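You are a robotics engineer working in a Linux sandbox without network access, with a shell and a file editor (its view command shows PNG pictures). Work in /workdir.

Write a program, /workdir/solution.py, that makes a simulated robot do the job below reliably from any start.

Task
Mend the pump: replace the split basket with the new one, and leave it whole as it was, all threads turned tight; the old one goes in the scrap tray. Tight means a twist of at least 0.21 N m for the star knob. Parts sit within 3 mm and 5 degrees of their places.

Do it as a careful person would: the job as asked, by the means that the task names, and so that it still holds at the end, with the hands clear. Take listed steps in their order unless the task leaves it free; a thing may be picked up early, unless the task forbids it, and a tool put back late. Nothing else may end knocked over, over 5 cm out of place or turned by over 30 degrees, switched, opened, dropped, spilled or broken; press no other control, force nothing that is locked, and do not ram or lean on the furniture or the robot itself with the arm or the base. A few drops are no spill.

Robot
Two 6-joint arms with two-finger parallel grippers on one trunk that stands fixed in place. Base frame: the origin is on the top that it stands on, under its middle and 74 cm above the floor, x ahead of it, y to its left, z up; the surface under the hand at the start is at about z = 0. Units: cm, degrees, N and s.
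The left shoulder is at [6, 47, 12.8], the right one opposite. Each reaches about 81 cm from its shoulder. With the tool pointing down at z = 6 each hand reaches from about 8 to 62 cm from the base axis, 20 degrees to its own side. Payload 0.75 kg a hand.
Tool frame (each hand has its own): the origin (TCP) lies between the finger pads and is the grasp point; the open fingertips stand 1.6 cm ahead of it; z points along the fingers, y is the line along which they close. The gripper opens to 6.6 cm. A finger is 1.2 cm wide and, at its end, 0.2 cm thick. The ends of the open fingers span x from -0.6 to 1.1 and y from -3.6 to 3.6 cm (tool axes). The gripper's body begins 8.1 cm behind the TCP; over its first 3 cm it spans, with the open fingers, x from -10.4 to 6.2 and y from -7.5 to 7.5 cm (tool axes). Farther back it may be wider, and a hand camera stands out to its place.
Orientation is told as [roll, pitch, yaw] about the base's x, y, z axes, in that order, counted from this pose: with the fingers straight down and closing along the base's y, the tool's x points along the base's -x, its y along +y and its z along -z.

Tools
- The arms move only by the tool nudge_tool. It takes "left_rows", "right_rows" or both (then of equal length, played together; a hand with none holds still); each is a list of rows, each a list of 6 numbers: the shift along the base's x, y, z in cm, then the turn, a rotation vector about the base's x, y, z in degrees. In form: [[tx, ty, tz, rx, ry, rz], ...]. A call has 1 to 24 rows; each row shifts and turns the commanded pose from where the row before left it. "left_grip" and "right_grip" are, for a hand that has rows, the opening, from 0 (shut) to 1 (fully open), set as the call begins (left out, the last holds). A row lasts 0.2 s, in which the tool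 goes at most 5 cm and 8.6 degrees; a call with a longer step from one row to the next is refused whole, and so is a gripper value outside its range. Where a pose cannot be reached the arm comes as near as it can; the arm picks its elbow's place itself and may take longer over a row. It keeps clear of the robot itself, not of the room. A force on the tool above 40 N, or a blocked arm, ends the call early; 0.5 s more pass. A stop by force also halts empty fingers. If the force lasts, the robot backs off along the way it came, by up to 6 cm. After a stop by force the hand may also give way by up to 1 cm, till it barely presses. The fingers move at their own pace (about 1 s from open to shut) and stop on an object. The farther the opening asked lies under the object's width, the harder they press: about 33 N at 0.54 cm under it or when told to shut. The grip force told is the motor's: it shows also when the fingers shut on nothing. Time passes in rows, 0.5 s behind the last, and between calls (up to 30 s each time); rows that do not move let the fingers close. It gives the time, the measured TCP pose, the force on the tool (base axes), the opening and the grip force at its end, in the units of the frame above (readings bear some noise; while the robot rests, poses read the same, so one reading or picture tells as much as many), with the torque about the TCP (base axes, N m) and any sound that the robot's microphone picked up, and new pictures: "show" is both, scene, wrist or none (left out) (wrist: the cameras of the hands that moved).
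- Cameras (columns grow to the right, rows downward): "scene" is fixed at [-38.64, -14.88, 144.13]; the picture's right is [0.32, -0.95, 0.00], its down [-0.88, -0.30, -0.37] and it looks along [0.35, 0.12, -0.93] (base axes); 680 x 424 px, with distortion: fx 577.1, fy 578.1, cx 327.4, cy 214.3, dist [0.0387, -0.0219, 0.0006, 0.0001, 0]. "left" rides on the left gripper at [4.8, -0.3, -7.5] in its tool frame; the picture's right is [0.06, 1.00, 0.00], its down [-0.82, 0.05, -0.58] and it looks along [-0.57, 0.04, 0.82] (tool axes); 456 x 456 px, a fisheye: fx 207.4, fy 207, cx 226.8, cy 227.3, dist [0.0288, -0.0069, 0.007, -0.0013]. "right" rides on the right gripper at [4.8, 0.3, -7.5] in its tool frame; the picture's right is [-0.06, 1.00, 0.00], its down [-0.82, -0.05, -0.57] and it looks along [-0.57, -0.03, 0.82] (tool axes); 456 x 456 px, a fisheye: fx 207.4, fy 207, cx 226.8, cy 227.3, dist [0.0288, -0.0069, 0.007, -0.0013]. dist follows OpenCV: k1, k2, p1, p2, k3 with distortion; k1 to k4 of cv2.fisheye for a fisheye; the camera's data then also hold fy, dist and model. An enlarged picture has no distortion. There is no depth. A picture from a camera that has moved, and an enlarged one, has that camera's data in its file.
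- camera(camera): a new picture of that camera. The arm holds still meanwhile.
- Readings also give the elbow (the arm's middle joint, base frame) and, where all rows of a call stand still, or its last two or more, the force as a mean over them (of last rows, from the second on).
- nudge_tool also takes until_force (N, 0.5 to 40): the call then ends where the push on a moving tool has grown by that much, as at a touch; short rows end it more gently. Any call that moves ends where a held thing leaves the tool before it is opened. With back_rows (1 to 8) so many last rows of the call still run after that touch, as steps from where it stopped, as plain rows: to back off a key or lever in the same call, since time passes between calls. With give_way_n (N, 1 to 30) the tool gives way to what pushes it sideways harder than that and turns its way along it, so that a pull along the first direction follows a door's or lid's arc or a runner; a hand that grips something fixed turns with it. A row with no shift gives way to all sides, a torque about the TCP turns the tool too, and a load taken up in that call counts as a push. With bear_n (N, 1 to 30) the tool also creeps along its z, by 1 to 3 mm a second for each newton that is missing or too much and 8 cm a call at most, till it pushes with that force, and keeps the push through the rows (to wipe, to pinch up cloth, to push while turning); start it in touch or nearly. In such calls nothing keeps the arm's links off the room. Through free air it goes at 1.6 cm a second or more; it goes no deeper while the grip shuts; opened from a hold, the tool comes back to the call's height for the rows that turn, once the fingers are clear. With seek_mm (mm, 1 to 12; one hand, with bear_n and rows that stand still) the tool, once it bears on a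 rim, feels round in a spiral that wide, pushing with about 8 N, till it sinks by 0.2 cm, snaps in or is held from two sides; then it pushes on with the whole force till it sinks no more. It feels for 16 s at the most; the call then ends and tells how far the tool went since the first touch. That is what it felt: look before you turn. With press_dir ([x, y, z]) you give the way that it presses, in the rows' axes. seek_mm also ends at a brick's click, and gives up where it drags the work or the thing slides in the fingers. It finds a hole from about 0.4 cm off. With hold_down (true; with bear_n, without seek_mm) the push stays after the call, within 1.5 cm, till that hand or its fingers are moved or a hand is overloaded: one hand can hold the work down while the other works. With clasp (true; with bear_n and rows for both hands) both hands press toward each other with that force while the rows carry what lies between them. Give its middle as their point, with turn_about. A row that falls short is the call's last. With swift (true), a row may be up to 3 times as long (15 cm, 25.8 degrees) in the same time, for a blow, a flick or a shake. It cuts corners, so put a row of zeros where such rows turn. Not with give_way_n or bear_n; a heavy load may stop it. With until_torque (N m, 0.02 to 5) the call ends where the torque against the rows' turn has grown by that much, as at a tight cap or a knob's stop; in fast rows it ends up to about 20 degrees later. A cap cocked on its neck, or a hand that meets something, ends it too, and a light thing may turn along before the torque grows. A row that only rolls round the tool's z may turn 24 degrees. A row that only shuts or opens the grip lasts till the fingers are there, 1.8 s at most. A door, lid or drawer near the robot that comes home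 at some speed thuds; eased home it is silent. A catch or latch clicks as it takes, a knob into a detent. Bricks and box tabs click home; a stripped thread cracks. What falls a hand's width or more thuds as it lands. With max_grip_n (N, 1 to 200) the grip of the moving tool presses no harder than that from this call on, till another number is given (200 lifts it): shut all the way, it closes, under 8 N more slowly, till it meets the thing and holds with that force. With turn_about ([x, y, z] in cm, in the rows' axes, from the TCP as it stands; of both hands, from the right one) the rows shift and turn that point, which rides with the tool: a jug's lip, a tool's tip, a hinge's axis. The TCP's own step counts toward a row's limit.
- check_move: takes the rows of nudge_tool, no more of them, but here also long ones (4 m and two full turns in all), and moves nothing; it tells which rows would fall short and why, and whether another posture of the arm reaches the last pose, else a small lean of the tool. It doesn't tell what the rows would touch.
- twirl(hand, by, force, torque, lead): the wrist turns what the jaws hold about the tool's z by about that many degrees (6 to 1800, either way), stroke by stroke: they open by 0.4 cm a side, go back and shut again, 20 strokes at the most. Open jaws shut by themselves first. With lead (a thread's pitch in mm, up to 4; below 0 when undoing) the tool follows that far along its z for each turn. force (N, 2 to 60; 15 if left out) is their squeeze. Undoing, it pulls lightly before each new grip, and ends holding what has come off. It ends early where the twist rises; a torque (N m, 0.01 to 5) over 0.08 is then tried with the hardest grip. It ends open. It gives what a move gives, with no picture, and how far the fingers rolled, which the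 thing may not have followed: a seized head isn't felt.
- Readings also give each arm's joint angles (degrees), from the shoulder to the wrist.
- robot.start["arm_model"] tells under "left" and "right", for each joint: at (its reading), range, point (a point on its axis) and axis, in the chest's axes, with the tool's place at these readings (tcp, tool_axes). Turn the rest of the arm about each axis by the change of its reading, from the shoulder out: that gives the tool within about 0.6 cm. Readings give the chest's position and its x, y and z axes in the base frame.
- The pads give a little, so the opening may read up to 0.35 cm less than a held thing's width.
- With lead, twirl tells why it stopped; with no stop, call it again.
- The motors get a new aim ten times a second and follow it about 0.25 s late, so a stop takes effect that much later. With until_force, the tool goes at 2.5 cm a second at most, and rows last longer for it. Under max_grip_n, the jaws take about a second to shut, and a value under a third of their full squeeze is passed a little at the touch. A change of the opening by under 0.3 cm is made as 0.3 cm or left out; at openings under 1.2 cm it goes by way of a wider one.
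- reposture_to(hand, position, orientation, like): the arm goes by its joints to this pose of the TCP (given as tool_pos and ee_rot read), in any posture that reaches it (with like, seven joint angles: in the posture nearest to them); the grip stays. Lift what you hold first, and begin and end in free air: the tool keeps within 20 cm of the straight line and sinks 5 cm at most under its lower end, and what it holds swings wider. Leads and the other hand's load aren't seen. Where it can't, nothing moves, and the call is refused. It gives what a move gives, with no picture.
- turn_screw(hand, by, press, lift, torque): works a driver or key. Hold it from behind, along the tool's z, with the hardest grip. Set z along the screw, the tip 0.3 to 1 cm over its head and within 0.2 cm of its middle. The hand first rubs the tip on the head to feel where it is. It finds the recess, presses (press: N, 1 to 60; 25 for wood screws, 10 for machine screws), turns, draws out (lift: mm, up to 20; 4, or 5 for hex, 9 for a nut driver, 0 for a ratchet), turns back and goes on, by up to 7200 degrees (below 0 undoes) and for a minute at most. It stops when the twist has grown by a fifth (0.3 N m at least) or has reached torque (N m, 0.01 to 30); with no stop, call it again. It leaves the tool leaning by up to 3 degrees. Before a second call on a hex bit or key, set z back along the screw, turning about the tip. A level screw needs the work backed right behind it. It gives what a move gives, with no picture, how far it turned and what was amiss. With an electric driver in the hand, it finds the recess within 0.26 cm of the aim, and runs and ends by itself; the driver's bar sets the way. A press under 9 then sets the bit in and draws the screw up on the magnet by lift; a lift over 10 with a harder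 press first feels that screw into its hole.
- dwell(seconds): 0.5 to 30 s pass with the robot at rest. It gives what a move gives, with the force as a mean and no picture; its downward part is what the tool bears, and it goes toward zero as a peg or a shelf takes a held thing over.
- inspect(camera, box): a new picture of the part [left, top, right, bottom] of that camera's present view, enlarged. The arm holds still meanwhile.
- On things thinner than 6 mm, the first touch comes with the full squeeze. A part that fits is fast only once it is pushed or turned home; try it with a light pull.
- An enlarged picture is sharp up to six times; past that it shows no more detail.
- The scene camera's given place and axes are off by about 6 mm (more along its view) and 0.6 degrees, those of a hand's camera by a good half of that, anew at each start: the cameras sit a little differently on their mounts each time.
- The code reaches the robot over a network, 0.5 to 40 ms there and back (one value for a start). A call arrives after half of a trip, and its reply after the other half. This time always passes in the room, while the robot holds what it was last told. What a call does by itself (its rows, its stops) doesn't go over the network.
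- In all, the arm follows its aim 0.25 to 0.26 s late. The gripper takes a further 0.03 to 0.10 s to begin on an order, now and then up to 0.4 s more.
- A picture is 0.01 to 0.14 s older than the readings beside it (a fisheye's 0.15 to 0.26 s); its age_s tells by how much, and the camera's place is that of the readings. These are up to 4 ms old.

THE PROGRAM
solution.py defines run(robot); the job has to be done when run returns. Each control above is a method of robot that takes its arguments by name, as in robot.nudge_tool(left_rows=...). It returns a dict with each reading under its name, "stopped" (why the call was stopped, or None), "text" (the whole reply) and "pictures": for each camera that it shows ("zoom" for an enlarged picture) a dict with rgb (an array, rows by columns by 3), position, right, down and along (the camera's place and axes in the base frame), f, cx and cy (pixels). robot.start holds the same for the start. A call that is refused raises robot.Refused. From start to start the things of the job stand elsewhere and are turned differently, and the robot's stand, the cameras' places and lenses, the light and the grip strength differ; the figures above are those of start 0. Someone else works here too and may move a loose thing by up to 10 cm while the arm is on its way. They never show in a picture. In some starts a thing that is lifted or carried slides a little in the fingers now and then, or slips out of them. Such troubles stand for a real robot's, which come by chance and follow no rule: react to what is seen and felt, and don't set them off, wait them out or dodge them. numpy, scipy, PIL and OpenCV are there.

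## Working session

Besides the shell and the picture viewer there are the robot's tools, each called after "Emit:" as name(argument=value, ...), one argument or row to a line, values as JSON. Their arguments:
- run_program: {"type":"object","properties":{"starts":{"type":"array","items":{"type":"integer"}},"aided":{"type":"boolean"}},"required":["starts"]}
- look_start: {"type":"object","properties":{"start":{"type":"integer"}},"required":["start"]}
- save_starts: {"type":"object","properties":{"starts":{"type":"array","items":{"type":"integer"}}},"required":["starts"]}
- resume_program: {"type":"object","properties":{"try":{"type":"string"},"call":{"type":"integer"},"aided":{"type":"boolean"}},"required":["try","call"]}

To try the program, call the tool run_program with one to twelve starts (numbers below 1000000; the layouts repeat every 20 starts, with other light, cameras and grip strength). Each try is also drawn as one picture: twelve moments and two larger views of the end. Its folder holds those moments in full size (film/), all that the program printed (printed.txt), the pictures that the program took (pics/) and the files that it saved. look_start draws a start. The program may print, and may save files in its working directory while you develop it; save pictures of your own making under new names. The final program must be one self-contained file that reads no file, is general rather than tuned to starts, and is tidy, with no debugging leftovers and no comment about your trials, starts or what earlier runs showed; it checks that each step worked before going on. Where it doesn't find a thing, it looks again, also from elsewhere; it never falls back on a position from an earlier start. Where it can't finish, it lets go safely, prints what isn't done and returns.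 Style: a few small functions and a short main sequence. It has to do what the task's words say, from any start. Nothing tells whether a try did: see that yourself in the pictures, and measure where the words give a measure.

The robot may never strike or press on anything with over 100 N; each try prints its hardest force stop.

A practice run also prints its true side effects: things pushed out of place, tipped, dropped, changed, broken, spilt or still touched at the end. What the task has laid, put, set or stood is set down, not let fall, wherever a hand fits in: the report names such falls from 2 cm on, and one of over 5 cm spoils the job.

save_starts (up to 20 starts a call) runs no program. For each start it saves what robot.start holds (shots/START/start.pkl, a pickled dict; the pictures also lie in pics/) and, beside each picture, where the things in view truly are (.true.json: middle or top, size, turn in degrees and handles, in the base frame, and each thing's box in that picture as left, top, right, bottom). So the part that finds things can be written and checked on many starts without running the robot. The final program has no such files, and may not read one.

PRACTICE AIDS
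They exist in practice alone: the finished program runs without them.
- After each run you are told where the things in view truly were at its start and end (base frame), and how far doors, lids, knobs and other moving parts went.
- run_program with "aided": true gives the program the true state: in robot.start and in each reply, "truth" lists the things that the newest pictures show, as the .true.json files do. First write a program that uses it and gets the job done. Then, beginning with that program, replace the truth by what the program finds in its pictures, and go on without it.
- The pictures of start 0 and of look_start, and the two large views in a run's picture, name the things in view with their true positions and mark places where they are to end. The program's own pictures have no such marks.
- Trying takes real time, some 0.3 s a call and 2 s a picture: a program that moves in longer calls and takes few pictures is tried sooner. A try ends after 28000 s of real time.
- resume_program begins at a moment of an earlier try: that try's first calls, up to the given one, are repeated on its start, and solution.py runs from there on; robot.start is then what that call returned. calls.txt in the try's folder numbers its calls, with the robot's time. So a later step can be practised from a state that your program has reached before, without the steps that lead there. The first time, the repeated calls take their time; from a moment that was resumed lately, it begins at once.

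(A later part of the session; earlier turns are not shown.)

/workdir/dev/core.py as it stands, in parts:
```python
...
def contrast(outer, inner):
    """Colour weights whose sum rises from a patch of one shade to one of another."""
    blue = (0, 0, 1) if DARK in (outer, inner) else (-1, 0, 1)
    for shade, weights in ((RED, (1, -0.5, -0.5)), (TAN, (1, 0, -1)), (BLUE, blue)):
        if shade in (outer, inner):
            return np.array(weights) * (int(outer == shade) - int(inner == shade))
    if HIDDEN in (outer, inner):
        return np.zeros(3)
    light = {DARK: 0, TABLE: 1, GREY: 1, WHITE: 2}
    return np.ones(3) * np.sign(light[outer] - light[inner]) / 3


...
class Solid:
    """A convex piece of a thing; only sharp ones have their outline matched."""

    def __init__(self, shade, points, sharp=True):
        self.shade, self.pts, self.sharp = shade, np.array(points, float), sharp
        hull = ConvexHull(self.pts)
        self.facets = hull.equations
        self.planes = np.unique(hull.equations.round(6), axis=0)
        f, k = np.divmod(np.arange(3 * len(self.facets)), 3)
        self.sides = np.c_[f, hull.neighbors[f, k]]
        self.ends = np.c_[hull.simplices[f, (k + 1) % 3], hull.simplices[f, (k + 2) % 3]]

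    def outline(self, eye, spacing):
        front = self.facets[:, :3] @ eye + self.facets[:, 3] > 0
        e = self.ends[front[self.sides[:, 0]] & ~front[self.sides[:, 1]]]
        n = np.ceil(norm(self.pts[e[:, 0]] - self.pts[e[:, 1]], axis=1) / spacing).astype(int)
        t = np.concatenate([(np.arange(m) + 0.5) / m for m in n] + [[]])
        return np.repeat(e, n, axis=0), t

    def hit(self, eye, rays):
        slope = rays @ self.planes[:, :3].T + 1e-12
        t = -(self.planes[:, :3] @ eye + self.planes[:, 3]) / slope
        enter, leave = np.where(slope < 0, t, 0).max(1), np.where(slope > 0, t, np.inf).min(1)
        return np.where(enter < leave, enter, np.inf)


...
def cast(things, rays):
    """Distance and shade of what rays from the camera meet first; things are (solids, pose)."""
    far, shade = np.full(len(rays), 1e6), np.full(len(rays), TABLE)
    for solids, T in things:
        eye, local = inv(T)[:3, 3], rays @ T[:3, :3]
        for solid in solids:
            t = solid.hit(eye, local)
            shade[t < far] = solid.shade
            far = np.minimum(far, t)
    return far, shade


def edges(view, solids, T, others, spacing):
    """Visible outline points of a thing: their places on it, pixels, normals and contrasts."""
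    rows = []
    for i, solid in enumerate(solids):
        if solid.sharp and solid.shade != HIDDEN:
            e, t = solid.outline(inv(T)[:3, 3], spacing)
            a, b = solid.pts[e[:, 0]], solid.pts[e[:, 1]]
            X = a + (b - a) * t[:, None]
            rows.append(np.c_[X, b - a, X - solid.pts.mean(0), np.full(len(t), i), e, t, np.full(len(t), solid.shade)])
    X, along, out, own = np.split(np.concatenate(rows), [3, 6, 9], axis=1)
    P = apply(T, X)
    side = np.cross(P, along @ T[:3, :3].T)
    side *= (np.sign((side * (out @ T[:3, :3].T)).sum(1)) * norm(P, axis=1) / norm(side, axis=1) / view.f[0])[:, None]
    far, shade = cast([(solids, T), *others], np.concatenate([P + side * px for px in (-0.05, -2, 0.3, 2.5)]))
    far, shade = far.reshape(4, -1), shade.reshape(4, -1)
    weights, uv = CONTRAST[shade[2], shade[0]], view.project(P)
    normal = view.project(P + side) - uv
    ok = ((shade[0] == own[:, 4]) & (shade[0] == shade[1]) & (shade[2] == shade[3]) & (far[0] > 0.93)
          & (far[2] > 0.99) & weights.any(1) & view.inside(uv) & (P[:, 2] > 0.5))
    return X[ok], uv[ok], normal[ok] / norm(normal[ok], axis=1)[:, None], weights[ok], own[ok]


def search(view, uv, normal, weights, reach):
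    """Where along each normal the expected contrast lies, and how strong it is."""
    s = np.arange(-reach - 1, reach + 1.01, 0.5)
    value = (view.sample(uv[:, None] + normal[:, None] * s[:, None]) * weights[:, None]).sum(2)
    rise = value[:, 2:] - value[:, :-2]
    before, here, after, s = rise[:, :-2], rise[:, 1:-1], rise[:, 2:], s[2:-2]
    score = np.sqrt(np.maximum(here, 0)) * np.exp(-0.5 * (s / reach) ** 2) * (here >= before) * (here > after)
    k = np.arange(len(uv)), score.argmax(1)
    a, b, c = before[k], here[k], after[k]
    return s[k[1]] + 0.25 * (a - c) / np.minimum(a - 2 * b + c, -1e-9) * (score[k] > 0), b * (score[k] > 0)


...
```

View /workdir/pics/m.png

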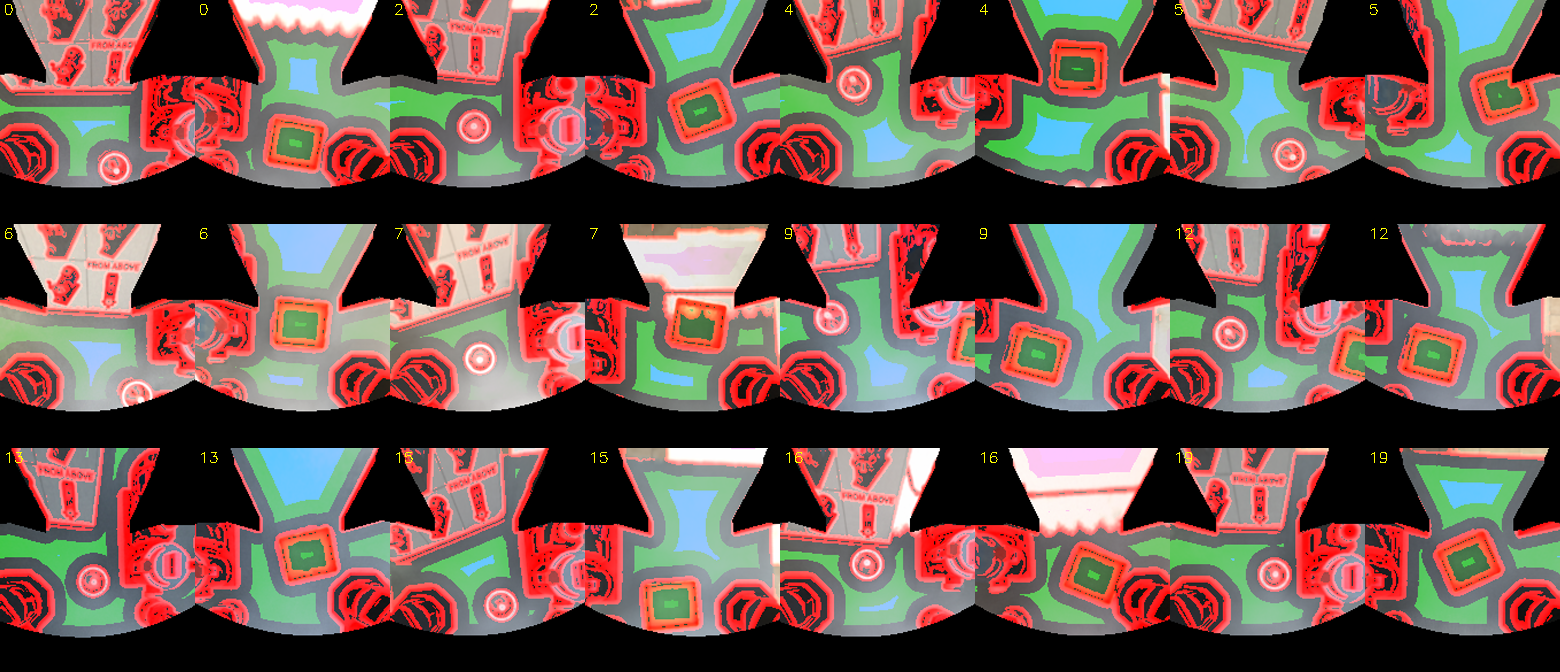

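```bash
mkdir -p /workdir/src; cd /workdir/src; cat > a_poses.py <<'EOF'
"""Replace the strainer basket of a pool pump.

Each hand first calibrates itself on the pump by matching a model's outlines in its camera.
Knobs and lid are then taken off and parked, the baskets are swapped, and the pump is closed again.
Units are cm, degrees, N and N m; poses are 4 x 4 matrices.
"""
import cv2
import numpy as np
from numpy.linalg import inv, norm
from scipy.spatial import ConvexHull
from scipy.spatial.transform import Rotation


class Failed(Exception):
    """A step did not work."""


# ---------------------------------------------------------------- poses

DOWN = np.diag([-1.0, 1.0, -1.0])  # tool axes with the fingers straight down
STILL = [0.0] * 6


def turn(vector):
    return Rotation.from_rotvec(vector, degrees=True).as_matrix()


def turn_of(matrix):
    return Rotation.from_matrix(matrix).as_rotvec(degrees=True)


def pose(place=(0, 0, 0), axes=np.eye(3)):
    T = np.eye(4)
    T[:3, :3], T[:3, 3] = axes, place
    return T


def level(x, y, z=0.0, yaw=0.0):
    return pose((x, y, z), turn([0, 0, yaw]))


def spun(T, yaw):
    return T @ level(0, 0, 0, yaw)


def raised(T, height):
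    return level(0, 0, height) @ T


def twist(six):
    return pose(six[:3], turn(six[3:]))


def gap(A, B):
    """Shift and turn from A to B in A's own axes."""
    D = inv(A) @ B
    return np.r_[D[:3, 3], turn_of(D[:3, :3])]


def step(A, B):
    """Shift and turn from A to B in the base's axes."""
    return np.r_[B[:3, 3] - A[:3, 3], turn_of(B[:3, :3] @ A[:3, :3].T)]


def apply(T, points):
    return np.asarray(points) @ T[:3, :3].T + T[:3, 3]


def wrap(angle, period=360):
    return (angle + period / 2) % period - period / 2


def yaw_of(T):
    return np.degrees(np.arctan2(-T[0, 1], T[1, 1]))


def tilt_of(T):
    return np.degrees(np.arccos(np.clip(T[2, 2], -1, 1)))


def slopes(f, n, h=1e-3):
    """Jacobian at zero of a function of n numbers."""
    f0 = f(np.zeros(n))
    return np.array([(f(e) - f0) / h for e in np.eye(n) * h]).T
EOF
cat > b_shapes.py <<'EOF'


# ---------------------------------------------------------------- shapes

TABLE, DARK, GREY, WHITE, RED, GREEN, BLUE, TAN, HIDDEN = range(9)
COLOURS = {RED: (1, -0.5, -0.5), TAN: (1, 0, -1), GREEN: (-0.5, 1, -0.5), BLUE: (-1, 0, 1)}


def contrast(outer, inner):
    """Colour weights whose sum rises from a patch of one shade to one of another."""
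    for shade, weights in COLOURS.items():
        if shade in (outer, inner):
            weights = (0, 0, 1) if {outer, inner} == {BLUE, DARK} else weights
            return np.array(weights) * (int(outer == shade) - int(inner == shade))
    if HIDDEN in (outer, inner):
        return np.zeros(3)
    light = {DARK: 0, TABLE: 1, GREY: 1, WHITE: 2}
    return np.ones(3) * np.sign(light[outer] - light[inner]) / 3


CONTRAST = np.array([[contrast(a, b) for b in range(9)] for a in range(9)])


class Solid:
    """A convex piece of a thing; only sharp ones have their outline matched."""

    def __init__(self, shade, points, sharp=True):
        self.shade, self.points, self.sharp = shade, np.array(points, float), sharp
        hull = ConvexHull(self.points)
        self.facets = hull.equations
        self.planes = np.unique(hull.equations.round(6), axis=0)
        f, k = np.divmod(np.arange(3 * len(self.facets)), 3)
        self.sides = np.c_[f, hull.neighbors[f, k]]
        self.ends = np.c_[hull.simplices[f, (k + 1) % 3], hull.simplices[f, (k + 2) % 3]]

    def outline(self, eye, spacing):
        """Points on the outline as seen from eye, and the outline's direction there."""
        front = self.facets[:, :3] @ eye + self.facets[:, 3] > 0
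        a, b = self.points[self.ends[front[self.sides[:, 0]] & ~front[self.sides[:, 1]]].T]
        counts = np.ceil(norm(b - a, axis=1) / spacing).astype(int)
        share = np.concatenate([(np.arange(n) + 0.5) / n for n in counts] + [[]])
        along = np.repeat(b - a, counts, axis=0)
        return np.repeat(a, counts, axis=0) + along * share[:, None], along

    def hit(self, eye, rays):
        slope = rays @ self.planes[:, :3].T + 1e-12
        t = -(self.planes[:, :3] @ eye + self.planes[:, 3]) / slope
        enter, leave = np.where(slope < 0, t, 0).max(1), np.where(slope > 0, t, np.inf).min(1)
        return np.where(enter < leave, enter, np.inf)

    def distance(self, points):
        return (points @ self.planes[:, :3].T + self.planes[:, 3]).max(-1)


def box(shade, xs, ys, zs, sharp=True):
    return Solid(shade, [(x, y, z) for x in xs for y in ys for z in zs], sharp)


def drum(shade, radii, heights, at=(0, 0), axis="z", n=32, phase=0, sharp=True):
    a = np.arange(n) * 2 * np.pi / n + np.radians(phase)
    points = np.concatenate([np.c_[at[0] + r * np.cos(a), at[1] + r * np.sin(a), np.full(n, h)]
                             for r, h in zip(np.broadcast_to(radii, len(heights)), heights)])
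    return Solid(shade, points if axis == "z" else points[:, [2, 0, 1]], sharp)


def shifted(solids, T):
    return [Solid(s.shade, apply(T, s.points), s.sharp) for s in solids]


def hidden(solids):
    return [Solid(HIDDEN, s.points) for s in solids]


def basket(shade):
    return [drum(shade, 4.43, (4.8, 5)), drum(GREY, 3.72, (4.8, 5.02)), drum(HIDDEN, (3.1, 3.8), (0, 4.8)),
            drum(shade, 0.85, (6.4, 8), n=16)]


def fingers(width):
    tip = [(x, y, z) for z, xs, ys in ((1.6, (-0.14, 0.86), (0, 0.14)), (-3, (-1.75, 1.8), (0.44, 2.13)))
           for x in xs for y in ys]
    root = [(x, y, z) for z, xs, ys in ((-1.7, (-1.3, 1.7), (0.2, 1.8)), (-2.5, (-1.7, 2.3), (0.2, 2.6)),
                                        (-8, (-3.3, 2.6), (0.2, 4.2))) for x in xs for y in ys]
    return [Solid(shade, (np.array(points) + [0, width / 2, 0]) * [1, side, 1])
            for shade, points in ((DARK, tip), (HIDDEN, root)) for side in (1, -1)
            ] + [box(HIDDEN, (-10, 2), (-8, 8), (-11, -7.6))]


# The pump's origin is on the table under the strainer pot; its x points to the motor.
STUD_Y, STUD_TOP = 6.8, 14.45
PUMP = [box(DARK, (-4.95, 26.95), (-5.95, 5.95), (0, 1.1)),
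        drum(DARK, 5.2, (1, 12)), drum(DARK, 5.8, (11.2, 12.5)), box(DARK, (-1.05, 1.05), (-7.95, 7.95), (10.5, 12.5)),
        drum(RED, 5.36, (12.4, 12.52), n=48), drum(DARK, 5.01, (12.4, 12.54), n=48),
        *[drum(WHITE, 0.3, (12.5, STUD_TOP), (0, y), n=12) for y in (STUD_Y, -STUD_Y)],
        drum(DARK, 1.9, (-8.8, -4), (0, 7.45), "x"), drum(GREY, 2.41, (-8.55, -7.2), (0, 7.45), "x", 12),
        drum(DARK, (4.4, 5.66, 5.66), (6.9, 8.2, 13.4), (0, 6.8), "x"),
        drum(DARK, 5, (4, 25), (0, 6.8), "x", sharp=False), drum(DARK, (5.3, 5.3, 4.35), (23.5, 28.65, 29.7), (0, 6.8), "x"),
        box(DARK, (16.5, 23.8), (-3, 3), (10, 13.95), False), box(WHITE, (17.38, 23.04), (-2.42, 2.42), (13.95, 13.96)),
        drum(DARK, 1.9, (11, 14.55), (10.53, 0)), drum(GREY, 2.41, (12.95, 14.38), (10.53, 0), n=12)]
LID = [drum(BLUE, 5.8, (0.7, 1.47), n=48), drum(BLUE, 4.4, (0, 3.6), sharp=False),
       box(BLUE, (-2.6, 2.6), (-0.65, 0.65), (3.6, 5.2), False),
       *[box(BLUE, (-1.08, 1.08), (5.6 * side, 8 * side), (0.7, 1.47)) for side in (1, -1)],
       *[drum(DARK, 0.39, (1.45, 1.48), (0, y), n=16) for y in (STUD_Y, -STUD_Y)]]
KNOB = [drum(RED, 0.81, (0, 2.32), n=16), drum(RED, (1.45, 1.45, 1.25), (2.32, 3.4, 3.6), n=12),
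        *[drum(RED, (0.59, 0.59, 0.39), (2.32, 3.4, 3.6), turn([0, 0, a])[:2, 0] * 1.08, n=10, phase=a)
          for a in range(0, 360, 60)]]
TRAY = [box(GREEN, (-8.45, 8.45), (-7.45, 7.45), (0, 2.8))]
ROBOT = [drum(DARK, 5.5, (0, 12)), *[drum(DARK, 11.5, (0, 4), (6, y)) for y in (47, -47)]]
GRIPPER = np.array([(x, y, -8.1) for x in np.linspace(-10.4, 6.2, 8) for y in np.linspace(-7.5, 7.5, 7)]
                   + [(x, side * (2.8 - z / 2), z) for x in (-1, 1) for side in (1, -1) for z in (1, -1, -3, -5, -7)])
EOF
cat > c_vision.py <<'EOF'


# ---------------------------------------------------------------- pictures

CELL = 0.4
GRID = np.stack(np.meshgrid(np.arange(-20, 66, CELL), np.arange(-58, 58, CELL), indexing="ij"), -1)


class View:
    def __init__(self, picture):
        self.rgb = cv2.GaussianBlur(picture["rgb"].astype(np.float32) / 255, (0, 0), 0.7)
        self.f, self.c = np.array([picture["f"], picture["fy"]]), np.array([picture["cx"], picture["cy"]])
        self.k = [*picture["dist"][::-1], 1]

    def project(self, points):
        """Fisheye pixels of points given in the camera's axes."""
        x, y, z = np.moveaxis(points, -1, 0)
        r = np.hypot(x, y) + 1e-9
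        t = np.arctan2(r, z)
        g = np.minimum(t, 1.5) * np.polyval(self.k, np.minimum(t, 1.5) ** 2) / r
        return np.stack([x * g, y * g], -1) * self.f + self.c

    def inside(self, uv):
        framed = ((uv > 2) & (uv < np.array(self.rgb.shape[1::-1]) - 3)).all(-1)
        return framed & (norm(uv - self.c, axis=-1) < 1.08 * self.f[0])

    def sample(self, uv):
        uv = uv.astype(np.float32)
        return cv2.remap(self.rgb, uv[..., 0], uv[..., 1], cv2.INTER_LINEAR, borderMode=cv2.BORDER_REPLICATE)


def cast(things, rays):
    """Distance and shade of what rays from the camera meet first; things are (solids, pose)."""
    far, shade = np.full(len(rays), 1e6), np.full(len(rays), TABLE)
    for solids, T in things:
        eye, local = inv(T)[:3, 3], rays @ T[:3, :3]
        for solid in solids:
            t = solid.hit(eye, local)
            shade[t < far] = solid.shade
            far = np.minimum(far, t)
    return far, shade


def edges(view, solids, T, others, spacing):
    """Visible outline points of a thing: their places on it, pixels, normals and contrasts."""
    rows = []
    for solid in solids:
        if solid.sharp and solid.shade != HIDDEN:
            X, along = solid.outline(inv(T)[:3, 3], spacing)
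            rows.append(np.c_[X, along, X - solid.points.mean(0), np.full(len(X), solid.shade)])
    rows = np.concatenate(rows)
    rows = rows[view.inside(view.project(apply(T, rows[:, :3])))]
    X, along, out, own = np.split(rows, [3, 6, 9], axis=1)
    P = apply(T, X)
    pixel = np.cross(P, along @ T[:3, :3].T)
    outward = np.sign((pixel * (out @ T[:3, :3].T)).sum(1))
    pixel *= (outward * norm(P, axis=1) / (norm(pixel, axis=1) + 1e-12) / view.f[0])[:, None]
    far, shade = cast([(solids, T), *others], np.concatenate([P + pixel * k for k in (-0.05, -2, 0.3, 2.5)]))
    far, shade = far.reshape(4, -1), shade.reshape(4, -1)
    weights, uv = CONTRAST[shade[2], shade[0]], view.project(P)
    normal = view.project(P + pixel) - uv
    ok = ((shade[0] == own[:, 0]) & (shade[0] == shade[1]) & (shade[2] == shade[3])
          & (far[0] > 0.93) & (far[2] > 0.99) & weights.any(1))
    return X[ok], uv[ok], normal[ok] / norm(normal[ok], axis=1)[:, None], weights[ok]


def search(view, uv, normal, weights, reach):
    """Where along each normal the expected contrast lies, and how strong it is."""
    s = np.arange(-reach - 1, reach + 1.01, 0.5)
    value = (view.sample(uv[:, None] + normal[:, None] * s[:, None]) * weights[:, None]).sum(2)
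    rise = value[:, 2:] - value[:, :-2]
    before, here, after, s = rise[:, :-2], rise[:, 1:-1], rise[:, 2:], s[2:-2]
    score = np.sqrt(np.maximum(here, 0)) * np.exp(-0.5 * (s / reach) ** 2) * (here >= before) * (here > after)
    best = np.arange(len(uv)), score.argmax(1)
    a, b, c, found = before[best], here[best], after[best], score[best] > 0
    return s[best[1]] + 0.25 * (a - c) / np.minimum(a - 2 * b + c, -1e-9) * found, b * found


def fit(view, solids, guess, spread, others, reaches, spacing):
    """Pose of a thing in the camera's axes by its outlines, its covariance, and the share that matched."""
    prior = inv(spread if np.ndim(spread) == 2 else np.diag(np.square(spread, dtype=float)))
    T = guess
    for reach in reaches:
        X, uv, normal, weights = edges(view, solids, T, others, spacing)
        if len(X) < 25:
            return guess, inv(prior), 0.0
        shift, strength = search(view, uv, normal, weights, reach)
        target, clear = uv + normal * shift[:, None], np.clip((strength - 0.008) / 0.03, 0, 1)

        def miss(e):
            return ((view.project(apply(T @ twist(e), X)) - target) * normal).sum(1)

        J = slopes(miss, 6)
        for k in range(1, 7):
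            r = miss(np.zeros(6))
            w = 0.25 * clear / (1 + (r / max(0.7, reach * 0.6 ** k)) ** 2) ** 2
            cov = inv(J.T @ (J * w[:, None]) + prior)
            T = T @ twist(-cov @ (J.T @ (w * r) + prior @ gap(guess, T)))
    INFO.update(uv=view.project(apply(T, X)), good=(clear > 0.3) & (abs(r) < 1))  # dev
    return T, cov, np.mean((clear > 0.3) & (abs(r) < 1))


def from_above(hand, view, height):
    """The picture laid out on GRID at a height, and which cells it shows."""
    P = apply(inv(hand.camera()), np.dstack([GRID, np.full(GRID.shape[:2], height)]))
    uv = view.project(P)
    seen = view.inside(uv)
    seen[seen] = cast(hand.blinds(), P[seen])[0] > 1
    return view.sample(uv), seen


def spots(hand, view, shade, height, radii, count):
    """Places where a disc or ring of that shade stands out most from what is round it."""
    rgb, seen = from_above(hand, view, height)
    value, seen = rgb @ CONTRAST[shade, TABLE] * seen, seen.astype(float)
    n = int(1.7 * radii[1] / CELL) + 1
    r = np.hypot(*np.mgrid[-n:n + 1, -n:n + 1]) * CELL

    def mean(inner, outer):
        kernel = ((r >= inner) & (r <= outer)).astype(float)
        return cv2.filter2D(value, -1, kernel) / np.maximum(cv2.filter2D(seen, -1, kernel), 0.3 * kernel.sum())

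    around = mean(1.25 * radii[1], 1.7 * radii[1])
    if radii[0]:
        around = np.maximum(around, mean(0.4 * radii[0], 0.85 * radii[0]))
    score = (mean(*radii) - around) * seen
    places = []
    while len(places) < count and score.max() > 0.02:
        places.append(GRID[np.unravel_index(score.argmax(), score.shape)])
        score[norm(GRID - places[-1], axis=2) < 2 * radii[1]] = 0
    return places


def bare_table(hand, view):
    """For each cell of GRID, how far the plain surface round it reaches."""
    rgb, seen = from_above(hand, view, 0)
    light = np.log(cv2.GaussianBlur(rgb.mean(2), (0, 0), 1) + 0.05)
    plain = seen & (np.hypot(*np.gradient(light)) < 0.03)
    return cv2.distanceTransform(np.pad(plain, 1).astype(np.uint8), cv2.DIST_L2, 5)[1:-1, 1:-1] * CELL
EOF
cat > d_hand.py <<'EOF'


# ---------------------------------------------------------------- arms

JOINTS = [0, 1, 3, 4, 5, 6]
PLAY = np.array([0.27, 0.65, 0.6, 0.2, 0.15, 0.3])      # how far each joint trails its aim
SMALL = np.array([0.03, 0.04, 0.05, 0.08, 0.06, 0.15])  # joint moves not worth making
OPEN, WRIST, REACH = 6.6, (0, 0, -20), 59.2


class Hand:
    """An arm with its camera.

    error is what a Kalman filter has learnt from pictures: six joint offsets, six numbers for the
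    camera's seat, and the pump's x, y and yaw.
    """

    def __init__(self, robot, side):
        self.robot, self.side, self.outward = robot, side, 1 if side == "left" else -1
        model, chest = robot.start["arm_model"][side], np.array(robot.start["chest position"])
        self.q0, self.points = np.array(model["at"])[JOINTS], np.array(model["point"])[JOINTS] + chest
        self.axes = np.array([axis / norm(axis) for axis in np.array(model["axis"])[JOINTS]])
        self.T0 = pose(model["tcp"] + chest, turn(turn_of(np.array(model["tool_axes"]).T)))
        self.shoulder = np.array([6, 47 * self.outward, 12.8])
        self.error = np.zeros(15)
        self.cov = np.diag(np.square([1.5, 1, 1, 3, 3, 3, 0.3, 0.3, 0.3, 0.35, 0.35, 0.35, 2, 2, 6]))
        self.slack, self.aim = np.zeros(6), DOWN
        self.load = self.grip = None
        self.read(robot.start)
        camera = robot.start["pictures"][side]
        axes = np.array([camera["right"], camera["down"], camera["along"]]).T
        self.seat = inv(self.told) @ pose(camera["position"], turn(turn_of(axes)))

    def forward(self, q):
        """The tool's pose at these joint angles, and its Jacobian."""
        T, axes, points = np.eye(4), [], []
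        for point, axis, R in zip(self.points, self.axes, turn(self.axes * (q - self.q0)[:, None])):
            points.append(apply(T, point))
            axes.append(T[:3, :3] @ axis)
            T = T @ pose(point - R @ point, R)
        T = T @ self.T0
        return T, np.c_[np.radians(np.cross(axes, T[:3, 3] - points)), axes].T

    def inverse(self, T, q):
        for _ in range(40):
            now, J = self.forward(q)
            e = step(now, T)
            if abs(e).max() < 1e-3:
                break
            dq = np.linalg.solve(J.T @ J + 1e-5 * np.eye(6), J.T @ e)
            q = q + dq * min(1, 15 / abs(dq).max())
        return wrap(q)

    def read(self, reply):
        side = self.side
        axes = Rotation.from_euler("xyz", reply[side + "_ee_rot"], degrees=True).as_matrix() @ DOWN
        self.told = pose(reply[side + "_tool_pos"], axes)
        self.q = self.inverse(self.told, np.array(reply[side + "_joint angles"])[JOINTS])
        self.width, self.moment = reply[side + "_width"], reply[side + "_moment"][2]

    def tool(self, change=0.0):
        return self.forward(self.q + (self.error + change)[:6])[0]

    def mount(self, change=0.0):
        return self.seat @ twist((self.error + change)[6:12])

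    def camera(self, change=0.0):
        return self.tool(change) @ self.mount(change)

    def pump(self, change=0.0):
        x, y, yaw = (self.error + change)[12:]
        return level(x, y, 0, yaw)

    def blinds(self):
        """What hides part of the camera's view, in its axes."""
        held = [(hidden(self.load.solids), inv(self.mount()) @ self.grip)] if self.load else []
        return [(hidden(fingers(self.width)), inv(self.mount())), *held]

    def stretch(self, T):
        return norm(apply(T, WRIST) - self.shoulder)

    def bearing(self, T):
        x, y, _ = T[:3, 3] - self.shoulder
        return np.degrees(np.arctan2(y, x))

    def wrist(self, T):
        """How far the last joint is from its middle at that pose, anticlockwise as seen from above."""
        return wrap(yaw_of(T) - self.bearing(T @ pose(WRIST)))

    def joints(self, T):
        return self.inverse(T, self.q + self.error[:6]) - self.error[:6]

    def rows(self, start, goal, stride):
        """Rows along a straight line that turn the tool the way its joints can."""
        a, b = self.forward(start)[0][:3, 3], self.forward(goal)[0][:3, 3]
        rows = np.full((1, 6), np.inf)
        n = int(norm(b - a) / stride)
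        while norm(rows[:, 3:], axis=1).max() > 2.3 * stride:
            n += 1 + n // 4
            way = [pose(a + (b - a) * t, self.forward(start + (goal - start) * t)[0][:3, :3])
                   for t in np.linspace(0, 1, n + 1)]
            rows = np.array([step(A, B) for A, B in zip(way, way[1:])])
        return rows

    def can_pass(self, poses):
        joints = [self.q, *map(self.joints, poses)]
        rows = np.concatenate([self.rows(a, b, 25) for a, b in zip(joints, joints[1:])])
        return "every row is in reach" in self.robot.check_move(**{self.side + "_rows": rows.tolist()})

    def nudge(self, rows, opening=None, **options):
        options[self.side + "_rows"] = np.array(rows, float).tolist()
        if opening is not None:
            options[self.side + "_grip"] = float(np.clip(opening / OPEN, 0, 1))
        reply = self.robot.nudge_tool(**options)
        self.read(reply)
        for row in rows:
            self.aim = turn(row[3:]) @ self.aim
        if reply["stopped"]:
            self.aim, self.slack = self.told[:3, :3], np.zeros(6)
        return reply

    def roll(self, by, **options):
        """Turn the last joint alone, anticlockwise as seen from above."""
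        n = int(np.ceil(abs(by) / 23))
        return self.nudge([np.r_[0, 0, 0, -self.aim[:, 2] * by / n]] * n, **options)

    def move(self, T, **options):
        """Go straight to T, first taking up the play of the joints that turn round."""
        start, goal = self.q, self.joints(T)
        way = np.where(abs(goal - start) > SMALL, np.sign(goal - start), self.slack)
        extra = 0.8 * (way - self.slack) * PLAY
        rows = self.rows(start + extra, goal + extra, 3)
        rows[0] += step(self.forward(start)[0], self.forward(start + extra)[0])
        for k in range(0, len(rows), 24):
            stopped = self.nudge(rows[k:k + 24], **options)["stopped"]
            if stopped:
                raise Failed(f"the {self.side} hand was stopped: {stopped}")
        rest = np.clip(self.slack + (goal + extra - self.q) / PLAY, -1, 1)
        self.slack = np.where(abs(self.q - start) > 1.5 * PLAY, way, rest)

    def settle(self, T, within=0.1, **options):
        for _ in range(7):
            e = step(self.tool(), T)
            if norm(e[:2]) < within and abs(e[2]) < 2 * within and norm(e[3:]) < 8 * within:
                break
            self.move(T, **options)

    def sink(self, T):
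        """Go down to T in short steps and end pressing lightly; False if something holds the hand up."""
        while True:
            above = self.tool()[2, 3] - T[2, 3]
            self.move(raised(T, above - 0.9 if above > 0.9 else -0.25))
            left = self.tool()[2, 3] - T[2, 3]
            if left < 0.2 or above - left < 0.15:
                return left < 0.35

    def picture(self):
        return View(self.nudge([STILL], show="wrist")["pictures"][self.side])

    def sight(self, view, solids, seen_as, others, reaches, spacing):
        """Correct error by a thing whose pose in the camera's axes is seen_as(change of error)."""
        guess = seen_as(0.0)
        J = slopes(lambda e: gap(guess, seen_as(e)), len(self.error))
        spread = J @ self.cov @ J.T + 1e-6 * np.eye(6)
        T, cov, share = fit(view, solids, guess, spread, others, reaches, spacing)
        if share < 0.6:
            return False
        gain = self.cov @ J.T @ inv(spread)
        self.error = self.error + gain @ gap(guess, T)
        self.cov = self.cov - gain @ (spread - cov) @ gain.T
        return True
EOF
```

```text
(no output)
```

```bash
cd /workdir; ls; ls src dev; cat src/a_poses.py src/b_shapes.py
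```

```text
dev
mont.py
pics
runs
shots
solution.py
src
start0
dev:
a2.py
a3.py
arm1.py
b1.py
b2.py
b3.py
ba.py
ba1.pkl
common.py
core.py
dv.py
e1.py
e10.py
e11.py
e12.py
e13.py
e2.py
e3.py
e4.py
e5.py
e6.py
e7.py
e8.py
e9.py
hand.py
kin.py
lay.py
lib0.py
model0.py
plot.py
shapes.py
spy.py
t1.py
t2.py
t3.py
t4.py
t5.py
t6.py
tri.py
vis.py

src:
a_poses.py
b_shapes.py
c_vision.py
d_hand.py
"""Replace the strainer basket of a pool pump.

Each hand first calibrates itself on the pump by matching a model's outlines in its camera.
Knobs and lid are then taken off and parked, the baskets are swapped, and the pump is closed again.
Units are cm, degrees, N and N m; poses are 4 x 4 matrices.
"""
import cv2
import numpy as np
from numpy.linalg import inv, norm
from scipy.spatial import ConvexHull
from scipy.spatial.transform import Rotation


class Failed(Exception):
    """A step did not work."""


# ---------------------------------------------------------------- poses

DOWN = np.diag([-1.0, 1.0, -1.0])  # tool axes with the fingers straight down
STILL = [0.0] * 6


def turn(vector):
    return Rotation.from_rotvec(vector, degrees=True).as_matrix()


def turn_of(matrix):
    return Rotation.from_matrix(matrix).as_rotvec(degrees=True)


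def pose(place=(0, 0, 0), axes=np.eye(3)):
    T = np.eye(4)
    T[:3, :3], T[:3, 3] = axes, place
    return T


def level(x, y, z=0.0, yaw=0.0):
    return pose((x, y, z), turn([0, 0, yaw]))


def spun(T, yaw):
    return T @ level(0, 0, 0, yaw)


def raised(T, height):
    return level(0, 0, height) @ T


def twist(six):
    return pose(six[:3], turn(six[3:]))


def gap(A, B):
    """Shift and turn from A to B in A's own axes."""
    D = inv(A) @ B
    return np.r_[D[:3, 3], turn_of(D[:3, :3])]


def step(A, B):
    """Shift and turn from A to B in the base's axes."""
    return np.r_[B[:3, 3] - A[:3, 3], turn_of(B[:3, :3] @ A[:3, :3].T)]


def apply(T, points):
    return np.asarray(points) @ T[:3, :3].T + T[:3, 3]


def wrap(angle, period=360):
    return (angle + period / 2) % period - period / 2


def yaw_of(T):
    return np.degrees(np.arctan2(-T[0, 1], T[1, 1]))


def tilt_of(T):
    return np.degrees(np.arccos(np.clip(T[2, 2], -1, 1)))


def slopes(f, n, h=1e-3):
    """Jacobian at zero of a function of n numbers."""
    f0 = f(np.zeros(n))
    return np.array([(f(e) - f0) / h for e in np.eye(n) * h]).T


# ---------------------------------------------------------------- shapes

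TABLE, DARK, GREY, WHITE, RED, GREEN, BLUE, TAN, HIDDEN = range(9)
COLOURS = {RED: (1, -0.5, -0.5), TAN: (1, 0, -1), GREEN: (-0.5, 1, -0.5), BLUE: (-1, 0, 1)}


def contrast(outer, inner):
    """Colour weights whose sum rises from a patch of one shade to one of another."""
    for shade, weights in COLOURS.items():
        if shade in (outer, inner):
            weights = (0, 0, 1) if {outer, inner} == {BLUE, DARK} else weights
            return np.array(weights) * (int(outer == shade) - int(inner == shade))
    if HIDDEN in (outer, inner):
        return np.zeros(3)
    light = {DARK: 0, TABLE: 1, GREY: 1, WHITE: 2}
    return np.ones(3) * np.sign(light[outer] - light[inner]) / 3


CONTRAST = np.array([[contrast(a, b) for b in range(9)] for a in range(9)])


class Solid:
    """A convex piece of a thing; only sharp ones have their outline matched."""

    def __init__(self, shade, points, sharp=True):
        self.shade, self.points, self.sharp = shade, np.array(points, float), sharp
        hull = ConvexHull(self.points)
        self.facets = hull.equations
        self.planes = np.unique(hull.equations.round(6), axis=0)
        f, k = np.divmod(np.arange(3 * len(self.facets)), 3)
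        self.sides = np.c_[f, hull.neighbors[f, k]]
        self.ends = np.c_[hull.simplices[f, (k + 1) % 3], hull.simplices[f, (k + 2) % 3]]

    def outline(self, eye, spacing):
        """Points on the outline as seen from eye, and the outline's direction there."""
        front = self.facets[:, :3] @ eye + self.facets[:, 3] > 0
        a, b = self.points[self.ends[front[self.sides[:, 0]] & ~front[self.sides[:, 1]]].T]
        counts = np.ceil(norm(b - a, axis=1) / spacing).astype(int)
        share = np.concatenate([(np.arange(n) + 0.5) / n for n in counts] + [[]])
        along = np.repeat(b - a, counts, axis=0)
        return np.repeat(a, counts, axis=0) + along * share[:, None], along

    def hit(self, eye, rays):
        slope = rays @ self.planes[:, :3].T + 1e-12
        t = -(self.planes[:, :3] @ eye + self.planes[:, 3]) / slope
        enter, leave = np.where(slope < 0, t, 0).max(1), np.where(slope > 0, t, np.inf).min(1)
        return np.where(enter < leave, enter, np.inf)

    def distance(self, points):
        return (points @ self.planes[:, :3].T + self.planes[:, 3]).max(-1)


def box(shade, xs, ys, zs, sharp=True):
    return Solid(shade, [(x, y, z) for x in xs for y in ys for z in zs], sharp)


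def drum(shade, radii, heights, at=(0, 0), axis="z", n=32, phase=0, sharp=True):
    a = np.arange(n) * 2 * np.pi / n + np.radians(phase)
    points = np.concatenate([np.c_[at[0] + r * np.cos(a), at[1] + r * np.sin(a), np.full(n, h)]
                             for r, h in zip(np.broadcast_to(radii, len(heights)), heights)])
    return Solid(shade, points if axis == "z" else points[:, [2, 0, 1]], sharp)


def shifted(solids, T):
    return [Solid(s.shade, apply(T, s.points), s.sharp) for s in solids]


def hidden(solids):
    return [Solid(HIDDEN, s.points) for s in solids]


def basket(shade):
    return [drum(shade, 4.43, (4.8, 5)), drum(GREY, 3.72, (4.8, 5.02)), drum(HIDDEN, (3.1, 3.8), (0, 4.8)),
            drum(shade, 0.85, (6.4, 8), n=16)]


def fingers(width):
    tip = [(x, y, z) for z, xs, ys in ((1.6, (-0.14, 0.86), (0, 0.14)), (-3, (-1.75, 1.8), (0.44, 2.13)))
           for x in xs for y in ys]
    root = [(x, y, z) for z, xs, ys in ((-1.7, (-1.3, 1.7), (0.2, 1.8)), (-2.5, (-1.7, 2.3), (0.2, 2.6)),
                                        (-8, (-3.3, 2.6), (0.2, 4.2))) for x in xs for y in ys]
    return [Solid(shade, (np.array(points) + [0, width / 2, 0]) * [1, side, 1])
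            for shade, points in ((DARK, tip), (HIDDEN, root)) for side in (1, -1)
            ] + [box(HIDDEN, (-10, 2), (-8, 8), (-11, -7.6))]


# The pump's origin is on the table under the strainer pot; its x points to the motor.
STUD_Y, STUD_TOP = 6.8, 14.45
PUMP = [box(DARK, (-4.95, 26.95), (-5.95, 5.95), (0, 1.1)),
        drum(DARK, 5.2, (1, 12)), drum(DARK, 5.8, (11.2, 12.5)), box(DARK, (-1.05, 1.05), (-7.95, 7.95), (10.5, 12.5)),
        drum(RED, 5.36, (12.4, 12.52), n=48), drum(DARK, 5.01, (12.4, 12.54), n=48),
        *[drum(WHITE, 0.3, (12.5, STUD_TOP), (0, y), n=12) for y in (STUD_Y, -STUD_Y)],
        drum(DARK, 1.9, (-8.8, -4), (0, 7.45), "x"), drum(GREY, 2.41, (-8.55, -7.2), (0, 7.45), "x", 12),
        drum(DARK, (4.4, 5.66, 5.66), (6.9, 8.2, 13.4), (0, 6.8), "x"),
        drum(DARK, 5, (4, 25), (0, 6.8), "x", sharp=False), drum(DARK, (5.3, 5.3, 4.35), (23.5, 28.65, 29.7), (0, 6.8), "x"),
        box(DARK, (16.5, 23.8), (-3, 3), (10, 13.95), False), box(WHITE, (17.38, 23.04), (-2.42, 2.42), (13.95, 13.96)),
        drum(DARK, 1.9, (11, 14.55), (10.53, 0)), drum(GREY, 2.41, (12.95, 14.38), (10.53, 0), n=12)]
LID = [drum(BLUE, 5.8, (0.7, 1.47), n=48), drum(BLUE, 4.4, (0, 3.6), sharp=False),
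       box(BLUE, (-2.6, 2.6), (-0.65, 0.65), (3.6, 5.2), False),
       *[box(BLUE, (-1.08, 1.08), (5.6 * side, 8 * side), (0.7, 1.47)) for side in (1, -1)],
       *[drum(DARK, 0.39, (1.45, 1.48), (0, y), n=16) for y in (STUD_Y, -STUD_Y)]]
KNOB = [drum(RED, 0.81, (0, 2.32), n=16), drum(RED, (1.45, 1.45, 1.25), (2.32, 3.4, 3.6), n=12),
        *[drum(RED, (0.59, 0.59, 0.39), (2.32, 3.4, 3.6), turn([0, 0, a])[:2, 0] * 1.08, n=10, phase=a)
          for a in range(0, 360, 60)]]
TRAY = [box(GREEN, (-8.45, 8.45), (-7.45, 7.45), (0, 2.8))]
ROBOT = [drum(DARK, 5.5, (0, 12)), *[drum(DARK, 11.5, (0, 4), (6, y)) for y in (47, -47)]]
GRIPPER = np.array([(x, y, -8.1) for x in np.linspace(-10.4, 6.2, 8) for y in np.linspace(-7.5, 7.5, 7)]
                   + [(x, side * (2.8 - z / 2), z) for x in (-1, 1) for side in (1, -1) for z in (1, -1, -3, -5, -7)])
```

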